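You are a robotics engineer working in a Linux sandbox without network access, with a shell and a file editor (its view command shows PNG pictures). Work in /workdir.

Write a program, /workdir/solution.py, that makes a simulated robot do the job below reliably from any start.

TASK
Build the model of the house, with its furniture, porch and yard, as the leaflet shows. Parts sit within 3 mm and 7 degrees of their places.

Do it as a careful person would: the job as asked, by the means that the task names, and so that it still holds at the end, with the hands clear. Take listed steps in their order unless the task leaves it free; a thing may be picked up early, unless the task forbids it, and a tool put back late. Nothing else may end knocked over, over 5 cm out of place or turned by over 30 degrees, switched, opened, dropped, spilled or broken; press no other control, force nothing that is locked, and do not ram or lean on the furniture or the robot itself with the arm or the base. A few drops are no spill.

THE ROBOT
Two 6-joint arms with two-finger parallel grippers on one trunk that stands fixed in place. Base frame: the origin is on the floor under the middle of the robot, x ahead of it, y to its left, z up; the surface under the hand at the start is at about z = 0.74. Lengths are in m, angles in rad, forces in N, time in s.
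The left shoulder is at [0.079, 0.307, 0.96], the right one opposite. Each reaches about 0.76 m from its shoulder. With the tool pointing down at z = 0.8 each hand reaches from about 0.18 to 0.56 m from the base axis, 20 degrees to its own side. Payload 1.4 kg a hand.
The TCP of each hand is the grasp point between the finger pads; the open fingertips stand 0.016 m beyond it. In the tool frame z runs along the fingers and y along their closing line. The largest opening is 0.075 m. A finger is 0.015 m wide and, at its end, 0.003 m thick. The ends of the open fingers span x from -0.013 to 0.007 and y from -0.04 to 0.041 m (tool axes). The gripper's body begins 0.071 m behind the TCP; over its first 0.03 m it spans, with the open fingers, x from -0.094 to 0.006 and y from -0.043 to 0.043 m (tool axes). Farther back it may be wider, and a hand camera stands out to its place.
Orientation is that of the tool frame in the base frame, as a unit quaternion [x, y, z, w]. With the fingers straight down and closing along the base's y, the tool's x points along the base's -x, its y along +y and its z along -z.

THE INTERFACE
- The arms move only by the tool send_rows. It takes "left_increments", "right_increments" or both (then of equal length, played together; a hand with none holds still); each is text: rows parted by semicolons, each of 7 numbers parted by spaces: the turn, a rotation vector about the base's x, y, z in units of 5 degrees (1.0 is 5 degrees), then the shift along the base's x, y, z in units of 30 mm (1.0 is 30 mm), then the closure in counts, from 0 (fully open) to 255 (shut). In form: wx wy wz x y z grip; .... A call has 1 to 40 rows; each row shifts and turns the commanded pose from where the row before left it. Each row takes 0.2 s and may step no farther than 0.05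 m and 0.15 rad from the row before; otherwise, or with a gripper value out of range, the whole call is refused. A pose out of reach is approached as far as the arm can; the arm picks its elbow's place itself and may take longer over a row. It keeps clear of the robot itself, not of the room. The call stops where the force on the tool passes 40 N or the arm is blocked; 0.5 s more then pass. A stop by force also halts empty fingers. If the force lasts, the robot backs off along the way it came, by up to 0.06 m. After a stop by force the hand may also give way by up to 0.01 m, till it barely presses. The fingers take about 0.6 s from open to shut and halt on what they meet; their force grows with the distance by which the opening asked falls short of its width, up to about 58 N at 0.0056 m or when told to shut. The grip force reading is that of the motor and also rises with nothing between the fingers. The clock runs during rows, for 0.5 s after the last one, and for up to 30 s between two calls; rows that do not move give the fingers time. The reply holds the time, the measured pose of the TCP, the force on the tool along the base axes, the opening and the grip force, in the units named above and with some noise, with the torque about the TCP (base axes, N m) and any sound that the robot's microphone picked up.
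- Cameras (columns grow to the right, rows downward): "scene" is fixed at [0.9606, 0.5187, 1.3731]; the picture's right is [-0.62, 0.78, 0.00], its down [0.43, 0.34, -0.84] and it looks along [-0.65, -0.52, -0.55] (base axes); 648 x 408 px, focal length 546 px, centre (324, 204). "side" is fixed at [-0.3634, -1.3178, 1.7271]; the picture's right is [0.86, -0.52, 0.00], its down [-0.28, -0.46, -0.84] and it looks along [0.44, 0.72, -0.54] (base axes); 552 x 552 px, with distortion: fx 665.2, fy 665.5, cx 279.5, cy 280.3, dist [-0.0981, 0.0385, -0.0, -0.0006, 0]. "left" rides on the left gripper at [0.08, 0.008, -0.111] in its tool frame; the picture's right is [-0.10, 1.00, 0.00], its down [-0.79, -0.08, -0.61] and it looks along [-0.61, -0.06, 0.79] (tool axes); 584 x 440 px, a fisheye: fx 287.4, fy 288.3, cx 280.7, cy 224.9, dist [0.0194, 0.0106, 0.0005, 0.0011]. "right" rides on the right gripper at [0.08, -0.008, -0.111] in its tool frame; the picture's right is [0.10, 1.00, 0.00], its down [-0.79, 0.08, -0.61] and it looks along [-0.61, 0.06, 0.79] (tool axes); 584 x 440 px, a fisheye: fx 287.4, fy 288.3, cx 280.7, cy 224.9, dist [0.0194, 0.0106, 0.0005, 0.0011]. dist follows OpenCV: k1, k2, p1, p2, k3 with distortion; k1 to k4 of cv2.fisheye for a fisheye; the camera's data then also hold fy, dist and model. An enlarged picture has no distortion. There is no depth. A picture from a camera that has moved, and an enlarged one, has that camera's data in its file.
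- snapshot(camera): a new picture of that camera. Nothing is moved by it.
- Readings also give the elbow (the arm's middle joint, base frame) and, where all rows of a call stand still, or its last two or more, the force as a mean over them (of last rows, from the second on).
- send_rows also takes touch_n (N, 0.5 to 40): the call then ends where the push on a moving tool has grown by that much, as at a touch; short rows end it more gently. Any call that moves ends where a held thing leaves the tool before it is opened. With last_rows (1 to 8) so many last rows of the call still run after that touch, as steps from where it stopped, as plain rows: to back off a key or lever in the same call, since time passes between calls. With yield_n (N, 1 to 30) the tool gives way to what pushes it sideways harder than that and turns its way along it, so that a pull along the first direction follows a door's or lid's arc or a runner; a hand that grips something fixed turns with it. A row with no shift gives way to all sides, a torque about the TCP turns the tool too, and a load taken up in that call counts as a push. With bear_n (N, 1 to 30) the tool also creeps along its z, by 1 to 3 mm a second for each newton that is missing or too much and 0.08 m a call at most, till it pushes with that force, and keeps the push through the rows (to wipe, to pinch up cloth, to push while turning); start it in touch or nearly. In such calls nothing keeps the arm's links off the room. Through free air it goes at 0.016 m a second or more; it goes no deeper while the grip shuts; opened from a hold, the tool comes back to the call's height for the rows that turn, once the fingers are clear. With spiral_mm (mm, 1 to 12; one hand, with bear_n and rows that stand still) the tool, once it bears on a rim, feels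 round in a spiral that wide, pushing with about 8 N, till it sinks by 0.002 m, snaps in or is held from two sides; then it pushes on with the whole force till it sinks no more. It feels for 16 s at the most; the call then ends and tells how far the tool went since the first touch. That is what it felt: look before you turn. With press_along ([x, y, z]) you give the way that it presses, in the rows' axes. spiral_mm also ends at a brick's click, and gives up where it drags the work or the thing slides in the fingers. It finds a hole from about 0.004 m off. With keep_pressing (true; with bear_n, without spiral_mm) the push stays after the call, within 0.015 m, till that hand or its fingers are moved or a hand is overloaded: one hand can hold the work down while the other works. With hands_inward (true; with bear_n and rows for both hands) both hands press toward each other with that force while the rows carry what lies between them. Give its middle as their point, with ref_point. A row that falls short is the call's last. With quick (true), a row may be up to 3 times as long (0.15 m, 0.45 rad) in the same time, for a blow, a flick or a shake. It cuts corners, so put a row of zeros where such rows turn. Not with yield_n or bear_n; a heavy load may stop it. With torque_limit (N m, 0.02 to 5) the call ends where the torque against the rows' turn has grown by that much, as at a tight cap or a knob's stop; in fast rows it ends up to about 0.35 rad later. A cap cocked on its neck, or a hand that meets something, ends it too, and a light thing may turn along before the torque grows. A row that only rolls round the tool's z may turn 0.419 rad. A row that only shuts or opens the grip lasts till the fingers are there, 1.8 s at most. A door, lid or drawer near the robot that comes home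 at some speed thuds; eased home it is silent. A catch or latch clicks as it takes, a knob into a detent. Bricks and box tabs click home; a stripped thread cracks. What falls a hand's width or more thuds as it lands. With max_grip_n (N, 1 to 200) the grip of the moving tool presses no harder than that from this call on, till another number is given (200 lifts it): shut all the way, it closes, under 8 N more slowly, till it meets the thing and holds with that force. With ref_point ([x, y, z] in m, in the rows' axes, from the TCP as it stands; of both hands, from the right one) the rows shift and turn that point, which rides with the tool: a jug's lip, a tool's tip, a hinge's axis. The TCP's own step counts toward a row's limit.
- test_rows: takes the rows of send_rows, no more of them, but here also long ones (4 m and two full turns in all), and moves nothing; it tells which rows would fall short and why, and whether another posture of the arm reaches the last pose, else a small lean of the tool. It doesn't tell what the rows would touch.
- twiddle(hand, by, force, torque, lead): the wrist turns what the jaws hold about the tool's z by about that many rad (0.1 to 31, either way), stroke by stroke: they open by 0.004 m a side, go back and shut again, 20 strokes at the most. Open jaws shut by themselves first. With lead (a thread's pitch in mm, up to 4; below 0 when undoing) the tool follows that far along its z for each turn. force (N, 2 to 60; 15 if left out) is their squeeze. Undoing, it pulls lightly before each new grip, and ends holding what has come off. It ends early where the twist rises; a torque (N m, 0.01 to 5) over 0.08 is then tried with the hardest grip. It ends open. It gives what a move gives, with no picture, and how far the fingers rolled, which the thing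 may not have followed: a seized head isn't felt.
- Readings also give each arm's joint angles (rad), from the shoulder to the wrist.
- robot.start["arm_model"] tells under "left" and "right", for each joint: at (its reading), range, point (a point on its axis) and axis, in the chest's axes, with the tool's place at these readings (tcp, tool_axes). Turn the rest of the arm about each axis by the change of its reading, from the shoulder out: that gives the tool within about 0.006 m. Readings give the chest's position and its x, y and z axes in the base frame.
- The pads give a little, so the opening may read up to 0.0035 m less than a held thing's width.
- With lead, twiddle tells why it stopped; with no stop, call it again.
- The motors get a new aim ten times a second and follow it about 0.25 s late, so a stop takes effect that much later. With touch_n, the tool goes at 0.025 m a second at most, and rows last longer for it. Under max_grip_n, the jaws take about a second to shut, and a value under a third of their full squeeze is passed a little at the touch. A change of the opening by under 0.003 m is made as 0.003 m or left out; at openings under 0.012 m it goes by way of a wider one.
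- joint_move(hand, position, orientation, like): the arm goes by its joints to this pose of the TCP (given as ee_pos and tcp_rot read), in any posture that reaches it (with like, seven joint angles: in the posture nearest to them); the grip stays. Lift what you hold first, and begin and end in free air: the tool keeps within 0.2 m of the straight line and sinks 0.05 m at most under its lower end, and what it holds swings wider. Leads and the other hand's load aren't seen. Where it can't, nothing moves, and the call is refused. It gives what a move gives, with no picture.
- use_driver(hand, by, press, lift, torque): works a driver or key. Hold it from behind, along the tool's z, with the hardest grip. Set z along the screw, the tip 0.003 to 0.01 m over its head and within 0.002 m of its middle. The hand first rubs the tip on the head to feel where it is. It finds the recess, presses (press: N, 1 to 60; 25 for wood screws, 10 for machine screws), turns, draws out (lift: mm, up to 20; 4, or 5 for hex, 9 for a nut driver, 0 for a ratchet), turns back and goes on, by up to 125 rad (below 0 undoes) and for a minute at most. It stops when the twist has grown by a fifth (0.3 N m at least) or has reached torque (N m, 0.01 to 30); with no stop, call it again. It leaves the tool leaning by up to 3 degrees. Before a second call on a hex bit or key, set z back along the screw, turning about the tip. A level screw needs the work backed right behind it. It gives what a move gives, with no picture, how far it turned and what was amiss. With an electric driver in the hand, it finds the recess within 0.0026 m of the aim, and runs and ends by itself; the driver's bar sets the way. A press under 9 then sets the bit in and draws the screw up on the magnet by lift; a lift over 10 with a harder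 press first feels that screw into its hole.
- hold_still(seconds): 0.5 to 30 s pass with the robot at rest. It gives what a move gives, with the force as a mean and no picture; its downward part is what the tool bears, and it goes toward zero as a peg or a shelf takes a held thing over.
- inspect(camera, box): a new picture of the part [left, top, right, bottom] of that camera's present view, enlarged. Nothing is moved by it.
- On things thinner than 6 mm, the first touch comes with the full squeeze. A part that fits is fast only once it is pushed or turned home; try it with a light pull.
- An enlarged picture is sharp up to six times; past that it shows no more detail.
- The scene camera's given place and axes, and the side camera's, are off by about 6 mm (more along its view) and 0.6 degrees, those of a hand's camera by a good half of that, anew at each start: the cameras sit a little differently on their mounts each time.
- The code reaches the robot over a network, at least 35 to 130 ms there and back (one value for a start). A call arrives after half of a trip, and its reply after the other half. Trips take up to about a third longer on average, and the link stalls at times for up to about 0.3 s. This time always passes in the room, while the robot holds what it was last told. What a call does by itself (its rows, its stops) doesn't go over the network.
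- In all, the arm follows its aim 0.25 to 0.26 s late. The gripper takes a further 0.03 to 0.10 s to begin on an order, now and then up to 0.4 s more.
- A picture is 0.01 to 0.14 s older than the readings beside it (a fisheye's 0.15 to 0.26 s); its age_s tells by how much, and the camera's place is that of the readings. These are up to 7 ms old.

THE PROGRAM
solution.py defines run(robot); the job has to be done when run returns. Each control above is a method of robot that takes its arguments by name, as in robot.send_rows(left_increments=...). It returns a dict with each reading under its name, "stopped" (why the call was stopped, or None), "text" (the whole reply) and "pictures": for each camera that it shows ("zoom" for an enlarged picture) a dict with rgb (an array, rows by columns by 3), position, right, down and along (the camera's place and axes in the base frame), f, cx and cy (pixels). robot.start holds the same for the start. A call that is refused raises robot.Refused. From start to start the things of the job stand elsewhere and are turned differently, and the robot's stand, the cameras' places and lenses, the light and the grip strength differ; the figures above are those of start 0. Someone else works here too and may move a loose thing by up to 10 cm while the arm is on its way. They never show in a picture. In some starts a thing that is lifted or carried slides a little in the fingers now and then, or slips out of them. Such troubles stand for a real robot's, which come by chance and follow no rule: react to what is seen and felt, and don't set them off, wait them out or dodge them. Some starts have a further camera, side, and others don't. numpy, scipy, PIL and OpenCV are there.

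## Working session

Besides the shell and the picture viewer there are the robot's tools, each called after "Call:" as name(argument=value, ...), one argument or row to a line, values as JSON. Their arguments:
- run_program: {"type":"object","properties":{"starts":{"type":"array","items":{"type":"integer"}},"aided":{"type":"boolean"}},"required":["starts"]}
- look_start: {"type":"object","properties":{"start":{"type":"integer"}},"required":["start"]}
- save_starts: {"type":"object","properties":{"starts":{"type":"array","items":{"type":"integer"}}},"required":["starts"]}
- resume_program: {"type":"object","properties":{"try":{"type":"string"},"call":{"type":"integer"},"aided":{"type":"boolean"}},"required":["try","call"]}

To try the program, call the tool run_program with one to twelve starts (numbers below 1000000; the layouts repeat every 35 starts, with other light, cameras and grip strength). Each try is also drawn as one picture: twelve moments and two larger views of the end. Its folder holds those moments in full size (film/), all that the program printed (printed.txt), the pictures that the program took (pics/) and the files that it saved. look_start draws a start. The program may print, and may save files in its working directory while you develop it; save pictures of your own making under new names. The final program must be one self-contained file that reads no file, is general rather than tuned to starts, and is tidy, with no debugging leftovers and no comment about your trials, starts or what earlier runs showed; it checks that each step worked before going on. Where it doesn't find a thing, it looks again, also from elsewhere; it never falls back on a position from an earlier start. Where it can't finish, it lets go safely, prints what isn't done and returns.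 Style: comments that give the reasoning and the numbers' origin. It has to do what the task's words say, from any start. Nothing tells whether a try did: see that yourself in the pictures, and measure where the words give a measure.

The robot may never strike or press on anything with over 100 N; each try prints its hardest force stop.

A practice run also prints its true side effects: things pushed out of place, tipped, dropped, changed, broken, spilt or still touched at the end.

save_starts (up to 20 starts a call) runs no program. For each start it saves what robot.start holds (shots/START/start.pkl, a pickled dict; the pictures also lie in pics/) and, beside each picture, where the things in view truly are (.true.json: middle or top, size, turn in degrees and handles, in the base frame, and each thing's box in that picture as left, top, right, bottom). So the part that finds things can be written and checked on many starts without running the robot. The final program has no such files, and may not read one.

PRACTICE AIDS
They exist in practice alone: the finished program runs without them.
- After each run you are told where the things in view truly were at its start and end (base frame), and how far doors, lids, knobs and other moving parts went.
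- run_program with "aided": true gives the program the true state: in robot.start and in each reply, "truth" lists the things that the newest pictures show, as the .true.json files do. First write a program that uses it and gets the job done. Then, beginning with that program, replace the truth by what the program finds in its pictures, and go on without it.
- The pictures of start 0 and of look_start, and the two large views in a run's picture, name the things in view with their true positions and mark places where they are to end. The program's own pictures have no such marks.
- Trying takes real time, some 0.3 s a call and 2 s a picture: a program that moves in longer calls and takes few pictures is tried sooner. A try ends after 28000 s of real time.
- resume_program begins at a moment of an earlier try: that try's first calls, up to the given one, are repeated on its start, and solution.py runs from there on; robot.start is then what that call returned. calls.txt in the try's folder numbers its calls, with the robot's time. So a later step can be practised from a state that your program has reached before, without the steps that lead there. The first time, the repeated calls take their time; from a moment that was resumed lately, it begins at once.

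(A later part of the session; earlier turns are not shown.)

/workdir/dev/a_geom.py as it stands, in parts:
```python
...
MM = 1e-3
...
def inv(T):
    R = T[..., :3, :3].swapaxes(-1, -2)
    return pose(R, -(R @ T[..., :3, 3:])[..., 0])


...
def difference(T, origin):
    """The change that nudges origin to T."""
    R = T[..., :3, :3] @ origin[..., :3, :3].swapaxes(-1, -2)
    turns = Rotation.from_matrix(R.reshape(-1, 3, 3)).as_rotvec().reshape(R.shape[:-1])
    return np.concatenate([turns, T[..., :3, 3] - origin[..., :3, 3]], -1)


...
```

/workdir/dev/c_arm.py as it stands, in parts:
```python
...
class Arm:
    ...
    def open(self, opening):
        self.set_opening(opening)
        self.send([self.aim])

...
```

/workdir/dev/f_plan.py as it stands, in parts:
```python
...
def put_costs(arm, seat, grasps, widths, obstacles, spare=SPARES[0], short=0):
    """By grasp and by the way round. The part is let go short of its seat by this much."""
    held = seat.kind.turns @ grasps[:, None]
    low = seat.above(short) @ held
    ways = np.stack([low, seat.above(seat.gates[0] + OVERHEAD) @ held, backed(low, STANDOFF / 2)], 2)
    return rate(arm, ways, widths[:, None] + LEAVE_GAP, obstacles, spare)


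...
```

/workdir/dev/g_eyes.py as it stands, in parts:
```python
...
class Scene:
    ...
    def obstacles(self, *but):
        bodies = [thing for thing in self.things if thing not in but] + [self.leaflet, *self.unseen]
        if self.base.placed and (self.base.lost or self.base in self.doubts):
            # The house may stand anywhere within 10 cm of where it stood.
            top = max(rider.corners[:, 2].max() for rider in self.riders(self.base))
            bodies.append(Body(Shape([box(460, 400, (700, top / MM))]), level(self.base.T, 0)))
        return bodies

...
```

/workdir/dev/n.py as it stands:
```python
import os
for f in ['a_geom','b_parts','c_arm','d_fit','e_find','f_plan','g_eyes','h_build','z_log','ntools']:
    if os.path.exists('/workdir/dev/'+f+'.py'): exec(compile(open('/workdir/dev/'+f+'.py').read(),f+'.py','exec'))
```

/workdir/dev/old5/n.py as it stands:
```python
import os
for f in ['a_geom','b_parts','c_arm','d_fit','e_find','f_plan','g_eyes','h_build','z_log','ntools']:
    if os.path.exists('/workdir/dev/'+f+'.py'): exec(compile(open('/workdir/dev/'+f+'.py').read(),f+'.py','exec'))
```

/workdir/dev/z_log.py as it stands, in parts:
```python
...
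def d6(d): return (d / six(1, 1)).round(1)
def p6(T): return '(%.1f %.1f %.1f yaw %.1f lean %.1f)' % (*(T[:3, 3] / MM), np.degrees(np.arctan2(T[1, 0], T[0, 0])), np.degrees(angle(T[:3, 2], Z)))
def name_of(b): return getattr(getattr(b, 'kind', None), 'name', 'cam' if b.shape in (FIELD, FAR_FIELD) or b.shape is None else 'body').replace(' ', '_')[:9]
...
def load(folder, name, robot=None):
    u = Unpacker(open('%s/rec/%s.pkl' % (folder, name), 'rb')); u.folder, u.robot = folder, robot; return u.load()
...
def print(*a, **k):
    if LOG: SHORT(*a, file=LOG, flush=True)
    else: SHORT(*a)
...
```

```bash
cd /workdir/dev; ./pl 027_start68 150 260 | uniq | cut -c1-200;  ./pl 027_start68 820 1020 | uniq | cut -c1-200; ./lg 027_start68 855 875 | cut -c1-200
```

```text
P155 r table L0 m 0.5 1.0 [-0.4 0.1 -0.3 -0.5 -0.4 13.1] [0 -0.2 0.2 -0.2 0 2 ] [0.4 -1 0.1 0.1 0.1 -0.4]
T170 l doorway_w L0 shut 5.4 33.8 [0 -0.3 0.5 0.2 0.1 -0.9]
P177 l doorway_w L0 m 4.1 7.6 [-0.4 -0.1 0 1 -0.7 11.6] [0.1 -0.1 0 0.4 -0.1 0.1] [7.6 0 0 0.4 -0.5 0.4]
  confirm doorway_w 0.49 [0 -0.1 0 -0.1 -0.3 0.3] there seated
RESEAT c209 doorway_w 4.0 7.4 shut 5.4 34.5 [-0.1 0.1 0.1 0.1 -0.6 2.3] m 0.3 0.1 [7.4 0.3 0.2 0.4 -0.7 0.8] [7.6 0 0.1 0.3 -0.5 0.7] [0.1 0 0 0.3 0 0 ]
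T226 l long_bric L20 shut 5.3 34.8 [0.5 0.1 0.3 1.1 0.1 -0.5]
P234 l long_bric L20 m 0.4 0.2 [-0.3 -0.3 -0.2 0.5 -0.2 4.3] [0 0.1 0 0.4 -0.3 3 ] [-0.2 0 0.1 0.2 -0.3 0.3]
INSPECT c843
T860 r roof L19 shut 23.8 35.0 [0.1 0.1 -0.1 -1.1 0.2 -1.2]
P866 r roof L19
  ! c868 step 19 the right arm stopped: stopped in row 6 (right hand): the held thing left the tool; the commanded pose is now the measured one
  confirm roof 0.48 [0 -0.3 0.1 0.4 0 -1.1] there
  confirm chimney_p 0.35 [-27.8 88 10.2 5.1 3.6 1.2] there
T894 r roof L20 shut 23.8 35.9 [-0.2 0 -0.3 0 -0.8 0.1]
P902 r roof L20 m 1.5 0.3 [-0.1 0 0 0.3 0.8 11.5] [-0.3 0.2 0 -0.6 0.6 1.8] [-0.3 0.2 0 -0.8 0.4 0.5]
  confirm upper_flo 0.59 [-0.3 0.1 0.1 -0.3 -0.7 0.3] there seated
INSPECT c928
  confirm long_blue 0.46 [1.1 -0.9 -1 0.4 0.8 -0.2] there seated
  confirm short_bri 0.42 [0.5 1.3 0.1 -0.6 0.5 -0.2] there seated
  confirm short_blu 0.63 [-0.6 1.6 0 0.1 -0.4 0.1] there seated
  confirm upper_flo 0.62 [-0.1 0.1 0.1 -0.3 0 -0.4] there seated
T969 r chimney_p L18 shut 14.6 32.8 [-0.2 0 0.2 0.1 0 -0.9]
P977 r chimney_p L74 m 1.9 0.2 [0.6 -0.5 -0.1 -0.1 0.7 10.5] [-0.6 3.2 -0.2 -1.1 -0.4 1.1] [-0.1 0.2 -2.5 0 0.4 -0.7]
INSPECT c997
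  confirm short_blu 0.55 [-0.6 -0.4 -0.1 -0.2 0.2 0.6] there seated
  m178 c857 p[282] ok 0.4s lawn_base 0.66/95 | cam[0.1 0 0 0.2 0.4 -0.3]
   travel left 2 6.1s [0 -0.5 0.1 1.9 -3.4 -0.8]
  m179 c860 p[283] ok 0.3s lawn_base 0.71/86 | cam[-0.1 -0.1 -0.1 0 -0.1 0.2]
   refit sofa 0.42 [0 0 0 0 0 0] misfit 0.2 3.4
   refit table 0.42 [0 0 0 0 0 0] misfit 0.5 1.0
   refit doorway_w 0.74 [-0.8 0.2 0 -0.5 -0.6 -0.4] misfit 0.8 1.5
   refit long_bric 0.58 [4.1 -1.1 1.1 1.7 0.4 -0.3] misfit 1.1 5.9
   refit short_bri 0.63 [-0.1 -0.1 -0.1 0.2 0.2 0 ] misfit 0.3 2.1
   refit short_bri 0.42 [0 0 0 0 0 0] misfit 0.8 1.0
   refit column 0.55 [-1.9 0.3 1.5 -0.1 0.3 0 ] misfit 0.7 2.6
   refit column 0.55 [-1.9 1.8 2.8 -0.3 -0.2 0 ] misfit 1.0 4.1
   refit porch_roo 0.65 [0.3 0.6 -0.6 -0.2 0.1 -0.6] misfit 0.4 1.7
   refit sign 0.65 [0.5 0 0.1 0 0.1 0.1] misfit 0.6 0.7
   refit tree 0.66 [1.6 -0.3 -0.4 0.8 1 0.6] misfit 0.1 1.4
   refit tree 0.64 [0.5 1.4 1.9 -0.2 -0.1 -0.2] misfit 0.4 1.5
   refit upper_flo 0.60 [-0.3 0.2 -0.1 -0.3 -0.2 0 ] misfit 0.7 0.6
   refit bed 0.67 [0 0.4 -0.5 -0.2 0.1 0.2] misfit 0.6 0.9
   refit long_blue 0.66 [1.1 -0.1 -0.1 -0.1 1.1 -0.3] misfit 1.3 1.4
   refit long_blue 0.60 [0.1 -0.1 -0.1 0.2 -0.3 0.6] misfit 0.7 0.5
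   refit short_blu 0.71 [0.2 -0.7 -0.3 0.6 -0.8 -0.5] misfit 0.7 0.8
   refit short_blu 0.70 [-0.2 -0.7 -0.4 0.9 0.4 0.2] misfit 0.5 0.5
STEP c860 t1777 mem 905
 TAKE c860 right roof (417.4 -315.6 755.6 yaw 90.0 lean 0.9) width 24.0 lean 19 [0 0 59]
   travel right 1 4.3s [0.1 0.5 -0.1 -1 1.4 -1.5]
  m180 c862 p[284] ok 0.4s lawn_base 0.60/71 roof 0.67/240 | cam[-0.1 0.1 0 -0.3 -0.3 -0.1] roof[0 -0.8 0.2 -0.1 -0.3 0.3]
   glide c863 36 [0 -0.2 0.1 1.2 -0.1 0.2] lead [-5 15 -4 -9 -7 -6] F [0 0 0]
   fix c864 2 [0 -0.2 0.1 0.2 0 0.5] lead [-6 17 -8 -4 -7 -1] F [0 0 1]
   shut 23.8 35.0 [0.1 0.1 -0.1 -1.1 0.2 -1.2]
   glide c866 19 [0.1 0.8 0 -2.6 0.3 -3.1] lead [-4 0 -21 2 -4 -5] F [-1 1 -4]
STEP c866 t1790 mem 905
 PUT c866 right roof seat (355.2 -114.2 906.4 yaw 166.7 lean 0.7) lean 19
  !! call 868 stopped in row 6 (right hand): the held thing left the tool; the commanded pose is now the measured one []
TROUBLE c868 step 19 the right arm stopped: stopped in row 6 (right hand): the held thing left the tool; the commanded pose is now the measured one
STEP c869 t1799 mem 905
   travel right 1 2.1s [-0.1 -0.1 0.1 -0.9 -0.7 -0.2]
  m181 c872 p[285] ok 0.3s lawn_base 0.65/126 | cam[0 0.1 -0.1 -0.6 -0.4 0.2]
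   travel right 1 2.1s [0.1 -0.1 0.1 0.9 1.2 1.3]
  m182 c874 p[286] ok 0.2s lawn_base 0.63/34 | cam[0 0.1 0 -0.2 0.1 -0.1]
   travel right 1 2.7s [-0.2 0.2 0 0.4 -0.7 -0.3]
```

```bash
cd /workdir/dev; cat b8.py; ./lg 027_start49 1320 1345 | uniq | cut -c1-200 | head -50
```

```text
exec(open('n.py').read())
sc=load(glob.glob('/workdir/runs/'+sys.argv[1])[0],'s%04d'%int(sys.argv[2]))
for p in sc.parts+sc.seats: p.__dict__.setdefault('failures',0)
def perform(part,action,arm,*rest):
    print(name_of(part),action,arm.name, *(('lean %.0f w %.0f'%(angle((part.T@rest[0])[:3,2],-Z)/DEG,rest[1]*1e3), slack(arm.joints(part.T@rest[0])), arm.clearance(arm.joints((part.T@rest[0])[None]),rest[1]+TAKE_GAP,sc.obstacles(part))) if action=='take' else (p6(rest[0].T),) if action=='put' else ()))
sc.perform=perform
for k in range(int(sys.argv[3])):
    t=time.time()
    try: sc.advance(sc.seats[len(sc.done)])
    except Trouble as e: print(e)
    print('%.1fs'%(time.time()-t))
   glide c1320 2 [-0.2 -0.5 0.2 1 -0.7 -0.6] lead [-12 7 -15 10 -22 -18] F [-1 -1 -1]
  m286 c1322 p[427, 428] ok 0.9s chimney_p 0.64/80 | cam[0 -0.2 0 -0.3 -0.4 1 ] cam[0 0.1 0.1 0.2 0.1 0.2] chimney_p[-0.4 0.8 -0.3 -0.8 -0.2 1.5]
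     rel [-1.3 1.3 0.3 -1.3 -0.6 9.3]
   fix c1323 2 [-0.3 0.2 0.5 -1.7 0.7 2.4] lead [-11 6 1 -8 -15 -13] F [-1 -2 -2]
   fix c1324 3 [0 0.1 0 0 0.1 1.7] lead [-10 1 12 -20 -14 -9] F [0 1 1]
   glide c1325 11 [0.6 -0.7 0 0.7 -0.2 6.2] lead [-9 9 18 -22 -15 -9] F [1 1 3]
   glide c1326 3 [0.1 0.1 -0.1 -0.4 0.3 -2 ] lead [-11 6 -1 -5 -11 -12] F [1 0 0]
  m287 c1328 p[429, 430] ok 1.0s chimney_p 0.60/79 | cam[0 -0.1 0 0 -0.2 0.4] cam[0 0 0 0 0.1 0.2] chimney_p[-0.7 -0.9 -0.3 0.3 -0.2 -0.8]
     rel [0.9 -0.2 -0.2 -0.2 0.2 9.9]
   glide c1329 9 [0.5 -0.7 -0.2 2.3 -0.7 7.6] lead [-7 5 22 -22 -12 -10] F [0 2 2]
   glide c1330 3 [0.1 0 -0.2 0.4 0 1.2] lead [-10 4 5 -11 -10 -13] F [-2 -4 -2]
   locate 0.49 -> 0.59 [0 0 0 0 0 0]
  m288 c1332 p[431, 432] ok 0.9s lawn_base 0.53/49 chimney_p 0.63/76 | cam[0 0 0.1 -0.5 0 0.5] cam[0 0.1 -0.1 0 0 0.1] chimney_p[-0.4 -0.2 -0.2 0.2 -0.2 -0.4]
     rel [0 -0.4 -0.1 -0.2 0.6 12.7]
   fix c1333 2 [0 0 -0.1 0.2 -0.4 0.5] lead [-8 3 13 -22 -5 -15] F [0 -1 1]
   glide c1334 10 [0.2 -1.6 0 3.4 0.2 8.2] lead [-10 7 24 -21 -27 -13] F [0 2 4]
   glide c1335 3 [0.3 -0.5 0.1 0.5 0.7 0.8] lead [-10 6 2 -6 -16 -14] F [0 -2 0]
   glide c1336 11 [-0.3 0.2 0 0.1 0.4 -2.6] lead [-9 2 2 -5 -16 -15] F [0 -1 -1]
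TROUBLE c1336 step 20 the chimney pot did not go in
STEP c1336 t2624 mem 906
TROUBLE c1336 step 20 no grasp brings the chimney pot to its place
STEP c1336 t2624 mem 906
TROUBLE c1336 step 20 no grasp brings the chimney pot to its place
STEP c1336 t2625 mem 906
TROUBLE c1336 step 20 no grasp brings the chimney pot to its place
STEP c1336 t2625 mem 906
TROUBLE c1336 step 20 no grasp brings the chimney pot to its place
STEP c1336 t2626 mem 906
TROUBLE c1336 step 20 no grasp brings the chimney pot to its place
STEP c1336 t2626 mem 906
TROUBLE c1336 step 20 no grasp brings the chimney pot to its place
STEP c1336 t2627 mem 906
TROUBLE c1336 step 20 no grasp brings the chimney pot to its place
STEP c1336 t2627 mem 906
TROUBLE c1336 step 20 no grasp brings the chimney pot to its place
STEP c1336 t2628 mem 906
TROUBLE c1336 step 20 no grasp brings the chimney pot to its place
STEP c1336 t2628 mem 906
TROUBLE c1336 step 20 no grasp brings the chimney pot to its place
STEP c1336 t2629 mem 906
TROUBLE c1336 step 20 no grasp brings the chimney pot to its place
STEP c1336 t2630 mem 906
TROUBLE c1336 step 20 no grasp brings the chimney pot to its place
STEP c1336 t2630 mem 906
TROUBLE c1336 step 20 no grasp brings the chimney pot to its place
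STEP c1336 t2631 mem 906
TROUBLE c1336 step 20 no grasp brings the chimney pot to its place
STEP c1336 t2631 mem 906
TROUBLE c1336 step 20 no grasp brings the chimney pot to its place
   glide c1341 45 [0.2 0 0.1 1.3 -0.2 -2.8] lead [-6 1 -4 -1 -3 -4] F [0 -2 -1]
```

```bash
cd /workdir/dev; cat c_arm.py
```

```text
# ----------------------------------------------------------------------------------------------
# The arms. Link lengths are those of robot.start["arm_model"]; the locked third joint is left out.
# ----------------------------------------------------------------------------------------------

SIDES = {'left': 1, 'right': -1}
DOWN = np.diag([-1.0, 1.0, -1.0])       # the tool pointing straight down
WRIST = np.array([-0.044, 0, -0.1663])  # where the last two axes meet, in the tool's frame
# The joints' ranges less 0.08 rad, since the controller cuts rows short 0.04 rad before the ends.
# The elbow also keeps 0.3 rad from straight (0.24), where the arm gets weak and unsteady.
LOWEST = np.array([-1.4, -1.45, 0.55, -1.45, 0.3, -1.98])
HIGHEST = np.array([1.9, 1.98, 2.85, 1.45, 2.84, 1.98])
LEVERS = np.array([0.45, 0.45, 0.35, 0.25, 0.2, 0.12])  # about how far the hand's parts go per radian
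WIDEST = 0.075
PARKED = np.array([-0.6, -0.05, 1.85, 1.3, np.pi / 2, 0])  # an idle arm waits high up, out to its own side

# A finger's sections, measured with the other hand's camera: height above the TCP, front and back
# along the tool's x, and the outer face's distance from half the opening.
FINGER = np.array(((-15.2, 6.4, -4, 3), (-4, 7, -15, 5), (7, 7, -25, 6.8), (16, 7, -33, 9.3), (25, 7, -41, 13.3),
                   (42, 7, -57, 20.4), (52, 7, -86.3, 24.5), (60, 7, -92, 24.5)))


def finger_ring(h, opening=0, count=2):
    """Points round a finger at height h. Its inner face leans by 3 degrees, so it pinches with its end."""
    front, back, outer = (np.interp(h, FINGER[:, 0], column) for column in FINGER.T[1:])
    return np.array([(x, opening / 2 + y, -h) for x in np.linspace(front, back, count) for y in (0.049 * (h + 16), outer)])


def finger_solids(opening, sections=len(FINGER)):
    return [Solid(np.vstack([finger_ring(h, opening) for h in pair]) * (1, side, 1))
            for side in (-1, 1) for pair in itertools.pairwise(FINGER[:sections, 0])]


RAIL = Shape([box((-100, 7), 124, (-92, -56))])


@functools.cache
def hand_shape(opening):
    """Fingers (opening in mm), rail, wrist, and the camera on its stalk."""
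    return Shape(finger_solids(opening) + RAIL.solids + [lathe(((58, -92), (66, -220)), None, (-44, 0), 8),
                                                         box((-15, 80), 24, (-131, -117)), box((68, 94), 40, (-125, -99))])


def hand_balls():
    """The hand as balls (x, y, z, radius, side of the finger), with more margin away from the tips."""
    balls = [(x, y * side, z, 1 + 0.04 * (h + 15), side) for side in (-1, 1)
             for h, count in ((-15.2, 3), (-10, 4), (-4, 5), (2, 5), (9, 5), (17, 5), (27, 5), (39, 6), (52, 7))
             for x, y, z in finger_ring(h, 0, count)]
    balls += [(x, y, -77, 20, 0) for x in (-86, -60, -34, -8) for y in (-50, -25, 0, 25, 50)]
    balls += [(-44, 0, z, 38, 0) for z in (-110, -140, -170, -200)]
    balls += [(x, 0, -123, 15, 0) for x in (5, 25, 45, 62)] + [(80, 0, -111, 25, 0)]
    balls = np.array(balls)
    return balls[:, :3] * MM, balls[:, 3] * MM, balls[:, 4:] * Y / 2


HAND_POINTS, HAND_RADII, HAND_SLIDES = hand_balls()


def hand_points(opening):
    return HAND_POINTS + HAND_SLIDES * np.asarray(opening)[..., None, None]


# The upper arm, forearm and wrist link in their joints' frames, as shapes and as rows of balls.
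LINK_SHAPES = [Shape([box(*spans)]) for spans in ((70, 80, (-40, 300)), ((-40, 285), 76, (-35, 95)), (80, 80, (-110, 35)))]
LINK_POINTS = [np.linspace(a, b, n) * MM for a, b, n in (((0, 0, 130), (0, 0, 264), 3), ((30, 0, 55), (245, 0, 55), 5),
                                                         ((0, 0, -20), (0, 0, -74), 2))]
LINK_RADIUS = 0.055
# The robot's own platform, shoulders and mast.
TRUNK = [Body(Shape([solid]), np.eye(4)) for solid in (
    box((-200, 156), 960, (700, 855)), *(lathe(((122, 850), (122, 1010)), None, (60, y), 12) for y in (-300, 300)),
    lathe(((90, 850), (90, 1600)), None, (-35, 0), 8))]


class Keepout(Body):
    """A part of the robot where its controller believes it to be, which can be centimetres off the truth."""
    MARGIN = 9 * MM  # what the controller keeps clear, as test_rows tells


def link_frames(side, q, stretch=np.zeros(3)):
    """The frames of the six joints and of the tool."""
    q, s = np.moveaxis(q, -1, 0), np.moveaxis(stretch, -1, 0)[..., None]
    steps = ((2, -side * q[0], (0.06, 0.3 * side, 0.96)),
             (1, q[1], 0.02 * X + s[0] * Y),
             (1, q[2] - np.pi / 2, (0.264 + s[1]) * Z),
             (1, q[3] - np.pi / 2, (0.245 + s[2]) * X + 0.06 * Z),
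             (0, side * (q[4] - np.pi / 2), -0.074 * Z),
             (2, side * q[5], (0, 0, 0)))
    frames = list(itertools.accumulate((pose(about(axis, radians), shift) for axis, radians, shift in steps), np.matmul))
    return frames + [frames[-1] @ pose(DOWN, -DOWN @ WRIST)]


def joints_for(side, T):
    """Joint angles for a tool pose. Out of reach, the elbow's angle comes out below its range."""
    x, y, z = np.moveaxis(apply(T, WRIST) - (0.06, 0.3 * side, 0.96), -1, 0)
    azimuth = np.arctan2(y, x)
    M = about(2, -azimuth) @ T[..., :3, :3] @ DOWN
    pitch, roll = np.arctan2(M[..., 0, 2], M[..., 2, 2]), np.arctan2(M[..., 1, 0], M[..., 1, 1])
    swing = -np.arcsin(np.clip(M[..., 1, 2], -1, 1))
    r, z = np.hypot(x, y) - 0.02 + 0.074 * np.sin(pitch), z + 0.074 * np.cos(pitch)
    upper, fore = 0.264, np.hypot(0.245, 0.06)
    bend = np.arccos(np.clip((r * r + z * z - upper ** 2 - fore ** 2) / (2 * upper * fore), -1, 1))
    shoulder = np.arctan2(r, z) - np.arctan2(fore * np.sin(bend), upper + fore * np.cos(bend))
    elbow = bend + np.arctan2(0.06, 0.245)
    return np.stack([-side * azimuth, shoulder, elbow, pitch + np.pi - shoulder - elbow,
                     side * swing + np.pi / 2, side * roll], -1)


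def slack(q):
    """How far (rad) the nearest joint is from the end of its range; negative beyond it."""
    return np.minimum(q - LOWEST, HIGHEST - q).min(-1)


def read_tool(reply, name):
    return pose(Rotation.from_quat(reply[name + '_tcp_rot']).as_matrix(), reply[name + '_ee_pos'])


def read_joints(reply, name):
    """The joint angles come rounded to 1 mrad; the TCP's place, good to 0.1 mm, sharpens them."""
    q = np.delete(reply[name + '_joint angles'], 2)
    tools = link_frames(SIDES[name], q + np.vstack([np.zeros(6), 1e-5 * np.eye(6)]))[-1]
    weights = 1 / six(0.035, 0.06)
    J = difference(tools[1:], tools[0]).T / 1e-5 * weights[:, None]
    return q + np.linalg.solve(J.T @ J + np.eye(6) / 0.3e-3 ** 2, J.T @ (difference(read_tool(reply, name), tools[0]) * weights))


# What a hand's camera mostly looks at, in its own frame; and the fixed camera.
FIELD, FAR_FIELD = Shape([box(160, 160, (180, 300))]), Shape([box(250, 250, (900, 1100))])


def camera_pose(picture):
    u, _, v = np.linalg.svd(np.c_[picture['right'], picture['down'], picture['along']])
    return pose(u @ v, picture['position'])


class Calibration:
    """Where a hand's camera truly is for given joint readings: a Kalman filter fed by the pictures.

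    The unknowns: the stand of the arm, the joints' zeros, their sag under the arm's weight, their
    play, three link lengths, the camera's mount, and a drift that is forgotten as the joints move.
    """
    STAND, ZERO, SAG, PLAY, LINKS, MOUNT, DRIFT = (slice(a, b) for a, b in itertools.pairwise((0, 6, 12, 18, 24, 27, 33, 39)))
    WANDER = 0.08 * DEG
    NOISE = spread(0.03, 0.12)

    def __init__(self, side, mount, q):
        self.side, self.mount, self.q = side, mount, q
        self.state, self.play = np.zeros(39), np.zeros(6)
        self.covariance = np.diag(np.r_[
            six((1.2, 1.2, 2), (25, 25, 8)), np.full(6, 2.0) * DEG, np.r_[0, 0.1, 0.15, 0.8, 0.8, 0] * DEG,
            np.full(6, 0.08) * DEG, np.full(3, 1.5) * MM, six(0.5, 3.5), np.full(6, self.WANDER)] ** 2)

    def follow(self, q):
        """Take note of a new reading."""
        step = q - self.q
        self.play = np.clip(self.play + step / (0.12 * DEG), -1, 1)
        keep = np.ones(39)
        keep[self.DRIFT] = np.exp(-np.abs(step) / 0.05 - length(step) / 0.5 - 0.02)
        self.state *= keep
        self.covariance = self.covariance * np.outer(keep, keep) + np.diag((1 - keep ** 2) * self.WANDER ** 2)
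        self.q = q

    def weights(self, q):
        """The torque (N m) of the links' weight at each joint, with guessed masses: only its course matters."""
        frames = link_frames(self.side, q)
        masses = ((1.0, (0, 0, 0.13)), (1.0, (0.12, 0, 0.05)), (0.45, (0, 0, -0.05)), (0.4, (0, 0, -0.02)), (0.7, (0, 0, -0.08)))
        loads = [(mass, apply(frame, centre)) for (mass, centre), frame in zip(masses, frames[1:6])]
        torques = np.zeros(q.shape)
        for j in range(1, 5):
            axis = frames[j][..., :3, 1] if j < 4 else frames[j][..., :3, 0] * self.side
            arm = sum(mass * (centre - frames[j][..., :3, 3]) for mass, centre in loads[j - 1:])
            torques[..., j] = 9.81 * (arm[..., 0] * axis[..., 1] - arm[..., 1] * axis[..., 0])
        return torques

    def frames(self, q, s):
        """The true frames of the links and, last, of the camera, were the unknowns s."""
        true = q + s[..., self.ZERO] + s[..., self.SAG] * self.weights(q) + s[..., self.PLAY] * self.play + s[..., self.DRIFT]
        shoulder = at(60, 300 * self.side, 960)
        stand = nudged(shoulder, s[..., self.STAND]) @ inv(shoulder)
        frames = link_frames(self.side, true, s[..., self.LINKS])
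        return [stand @ frame for frame in (*frames[1:4], frames[-1] @ (self.mount @ nudged(np.eye(4), s[..., self.MOUNT])))]

    def predict(self):
        """The camera's pose now, its covariance, and its derivatives by the unknowns."""
        poses = self.frames(self.q, self.state + np.vstack([np.zeros(39), 1e-5 * np.eye(39)]))[-1]
        J = difference(poses[1:], poses[0]).T / 1e-5
        return poses[0], J @ self.covariance @ J.T + self.NOISE, J

    def learn(self, seen, covariance):
        """Take over the pose and covariance that a fit made of the prediction."""
        T, expected, J = self.predict()
        gain = self.covariance @ J.T @ np.linalg.inv(expected)
        self.state += gain @ difference(seen, T)
        self.covariance -= gain @ (expected - covariance) @ gain.T
        self.covariance = (self.covariance + self.covariance.T) / 2


class Arm:
    """One arm: where it truly is, what it holds, and how it is moved."""
    # About how far (rad) each joint stays behind its command by friction, seen in slow sweeps.
    DEAD_BAND = np.array([1.5, 5.5, 3, 4.5, 3.5, 3]) * 1e-3
    EMPTY = 1.5 * MM  # the thinnest part has 5 mm, and the pads give by 3.5 mm at most
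    STRAIN = 15 * MM  # in free air, friction changes the tool's lag by up to 13 mm; more means that it presses

    def __init__(self, robot, name):
        self.robot, self.name, self.side = robot, name, SIDES[name]
        self.q = self.aim = read_joints(robot.start, name)
        self.grip, self.load, self.other, self.trend = 0, None, None, np.zeros(6)
        self.hand = Body(None, None)
        self.free_lag = self.lag  # as it was after the last way through free air
        self.trail = [self.q]  # the corners of its last ways
        self.wary = 0  # a further margin, after the controller has cut a move short
        self.forget()
        self.take_reading(robot.start)

    def forget(self):
        """Back to what the robot says of itself."""
        mount = inv(read_tool(self.robot.start, self.name)) @ camera_pose(self.robot.start['pictures'][self.name])
        self.calibration, self.hand.local = Calibration(self.side, mount, self.q), inv(mount)
        self.update()

    def take_reading(self, reply):
        self.q, self.opening = read_joints(reply, self.name), reply[self.name + '_opening']
        self.calibration.follow(self.q)
        self.hand.shape = hand_shape(round(self.opening / MM))
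        self.update()

    def update(self):
        """A new body for the camera, so that older pictures keep the pose they were taken from."""
        *links, camera = self.calibration.frames(self.q, self.calibration.state)
        self.hand.parent = self.camera = Body(FIELD, camera)
        self.links = [Body(shape, T) for shape, T in zip(LINK_SHAPES, links)]

    @property
    def parked(self):
        return np.allclose(self.q, PARKED, atol=0.06)

    @property
    def lag(self):
        """How far the joints are behind their command, less friction's share: by weight, or by what is in the way."""
        return self.aim - self.q - self.DEAD_BAND * self.trend

    @property
    def cargo(self):
        """Points all over what it holds, in the tool's frame."""
        return apply(self.load.local, self.load.shape.skin(8 * MM)) if self.load else None

    def cameras(self, q):
        """The true pose of the camera at these readings."""
        return self.calibration.frames(q, self.calibration.state)[-1]

    def tool(self, q):
        return self.cameras(q) @ self.hand.local

    def joints(self, T, rounds=3):
        """The readings at which the tool truly stands at T."""
        q = joints_for(self.side, T)
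        for _ in range(rounds):
            q = joints_for(self.side, link_frames(self.side, q)[-1] @ inv(self.tool(q)) @ T)
        return q

    def bodies(self, q=None, opening=None):
        """The links and the hand, as they are or as they would be; truly, and then by the readings."""
        q, opening = (self.q, self.opening) if q is None else (q, opening)
        shapes = [*LINK_SHAPES, hand_shape(round(min(opening, WIDEST) / MM))]
        *links, camera = self.calibration.frames(q, self.calibration.state)
        read = link_frames(self.side, q)
        return [*map(Body, shapes, [*links, camera @ self.hand.local]), *map(Keepout, shapes, [*read[1:4], read[-1]])]

    def clearances(self, q, opening, obstacles, load=None):
        """How far the arm and a load (points in the tool's frame) stay from the obstacles, and from what the controller guards."""
        *links, camera = self.calibration.frames(q, self.calibration.state)
        tool, read, hand = camera @ self.hand.local, link_frames(self.side, q), hand_points(opening)
        guarded = [body for body in obstacles if isinstance(body, Keepout)]
        real = [body for body in obstacles if not isinstance(body, Keepout)]

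        def balls(frames):
            return np.concatenate([apply(T, points) for T, points in zip(frames, LINK_POINTS)], 1)

        truly = [(apply(tool, hand), HAND_RADII, real + TRUNK), (balls(links), LINK_RADIUS, real)]
        truly += [] if load is None else [(apply(tool, load), 0, real + TRUNK)]
        believed = [(apply(read[-1], hand), HAND_RADII + Keepout.MARGIN, guarded + TRUNK),
                    (balls(read[1:4]), LINK_RADIUS + Keepout.MARGIN, guarded + TRUNK[-1:])]
        return np.stack([np.min([gaps(*check, 0.04).min(1) for check in checks], 0) for checks in (truly, believed)], -1) - (0, self.wary)

    def clearance(self, *arguments):
        return self.clearances(*arguments).min(1)

    def send(self, aims, rest=1, **options):
        """Lead the command through these joint angles, a row each, and then rest some rows."""
        tools = link_frames(self.side, np.vstack([self.aim, *aims] + [aims[-1]] * rest))[-1]
        rows = [' '.join(f'{v:.5f}' for v in step) + f' {self.grip}' for step in difference(tools[1:], tools[:-1]) / six(5, 30)]
        for step in np.diff([self.aim, *aims], axis=0):
            self.trend = np.clip(self.trend + step / self.DEAD_BAND, -1, 1)
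        self.aim = aims[-1]
        for start in range(0, len(rows), 40):
            try:
                reply = self.robot.send_rows(**{self.name + '_increments': ';'.join(rows[start:start + 40])}, **options)
                self.take_reading(reply)
                self.other.take_reading(reply)
                reason = reply['stopped'] or 'out of reach' in reply['text'] and 'a pose was out of reach'
                self.wary = min(self.wary + 6 * MM * ('would meet' in reply['text']), 18 * MM)
            except self.robot.Refused as refusal:
                reason = refusal
            if reason or self.load and self.opening < self.EMPTY:
                # After a stop, or a row that fell short, the command is back where the arm is.
                self.aim, self.trend = self.q, np.zeros(6)
                raise Stopped(self, reason or 'its fingers are empty')

    def follow(self, path, speed=0.04, lag=None):
        """Go along a line of joint readings, at speed metres a row, setting off and arriving gently.

        The command leads by the present lag, or by the one given, and by friction's share. That
        flips where a joint turns back by more than the 2 mrad that it scatters anyway.
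        """
        steps = np.diff([self.q, *path], axis=0)
        headings = list(itertools.accumulate(steps / 1e-3, lambda heading, step: np.clip(heading + step, -1, 1), initial=self.trend))
        path = np.vstack([self.aim, path + (self.lag if lag is None else lag) + self.DEAD_BAND * headings[1:]])
        legs = np.diff(path, axis=0)
        # A row may turn the tool by 0.15 rad at most. Very short rows get lost, so a short move is one row.
        rows = np.r_[0, np.cumsum(np.maximum(np.abs(legs) @ LEVERS / speed, np.abs(legs).sum(1) / 0.14) + 1e-9)]
        count = int(np.ceil(rows[-1])) + 2 * (rows[-1] > 1)
        pace = np.minimum(1, np.minimum(np.arange(1, count + 1), np.arange(count, 0, -1)) / 2)
        marks = np.cumsum(pace) / pace.sum() * rows[-1]
        self.send(np.array([np.interp(marks, rows, column) for column in path.T]).T)

    def glide(self, goal, share=1.0, lag=None):
        """Take the tool to goal, or this share of the way, in a straight line. Says whether it went freely."""
        start = self.hand.T
        self.follow(self.joints(nudged(start, np.linspace(0, share, 9)[1:, None] * difference(goal, start))), 0.016, lag)
        # Move after move against something would build up a hard push, so the command is taken back.
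        pressing = self.miss(self.tool(self.q + self.lag - self.free_lag)) > self.STRAIN
        if pressing:
            self.follow([self.q], 0.016, self.free_lag)
        return not pressing

    def miss(self, goal):
        """How far the fingertips and the load are from where goal has them. Height counts for less."""
        points = np.vstack([Z * Kind.PINCH, *([apply(self.load.local, self.load.shape.corners)] if self.load else [])])
        return length((apply(self.hand.T, points) - apply(goal, points)) * (1, 1, 0.6)).max()

    def settle(self, goal, tolerance, tries=4):
        """Each move ends up to some millimetres off, by friction; make up for that by the readings."""
        for _ in range(tries):
            if self.miss(goal) < tolerance or not self.glide(goal, 0.75):
                break

    def set_opening(self, opening):
        """Takes effect with the next move."""
        self.grip = int(round(255 * (1 - min(opening, WIDEST) / WIDEST)))

    def open(self, opening):
        self.set_opening(opening)
        self.send([self.aim])

    def shut(self, force):
        self.grip = 255
        self.send([self.aim], rest=3, max_grip_n=force)
```

```bash
cd /workdir/dev; cat > c6.py <<'E'
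exec(open('n.py').read())
sc=load(glob.glob('/workdir/runs/'+sys.argv[1])[0],'s%04d'%int(sys.argv[2]))
h=sc.held; print(name_of(h),getattr(h,'failures',None),d6(difference(h.local,h.squared)),p6(h.T))
arm=[a for a in sc.arms if a.load][0]
print(arm.opening, p6(arm.hand.T))
for lying in (False,True):
    spots=sc.spots(h,lying); print(len(spots))
    c=[put_costs(arm,s,inv(h.local)[None],np.array([arm.opening+MM]),sc.obstacles(h),0,h.kind.drop).min() for s in spots]
    print(np.sort(c)[:10])
print(put_costs(arm,sc.seats[len(sc.done)],inv(h.local)[None],np.array([arm.opening+MM]),sc.obstacles(h),-.03,h.kind.drop))
E
python3 c6.py 027_start49 1336;  python3 c6.py 025_start20 138
```

```text
chimney_p 15 [-0.39  0.55 -0.22  4.73 -0.24 -6.62] (380.6 -41.1 998.4 yaw -44.7 lean 0.3)
0.0147 (375.7 -39.4 1010.1 yaw -22.3 lean 160.7)
1
[inf]
181
[inf inf inf inf inf inf inf inf inf inf]
[[inf inf inf inf inf inf inf inf inf inf inf inf inf inf inf inf]]
sofa None [ 1.57 23.51  0.36  3.71 -0.16 -5.97] (283.0 -96.3 795.9 yaw -17.4 lean 23.4)
0.05 (283.4 -95.4 810.2 yaw 73.4 lean 129.9)
116
[inf inf inf inf inf inf inf inf inf inf]
120
[0.127 0.166 0.282 0.994   inf   inf   inf   inf   inf   inf]
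[[inf]]
```

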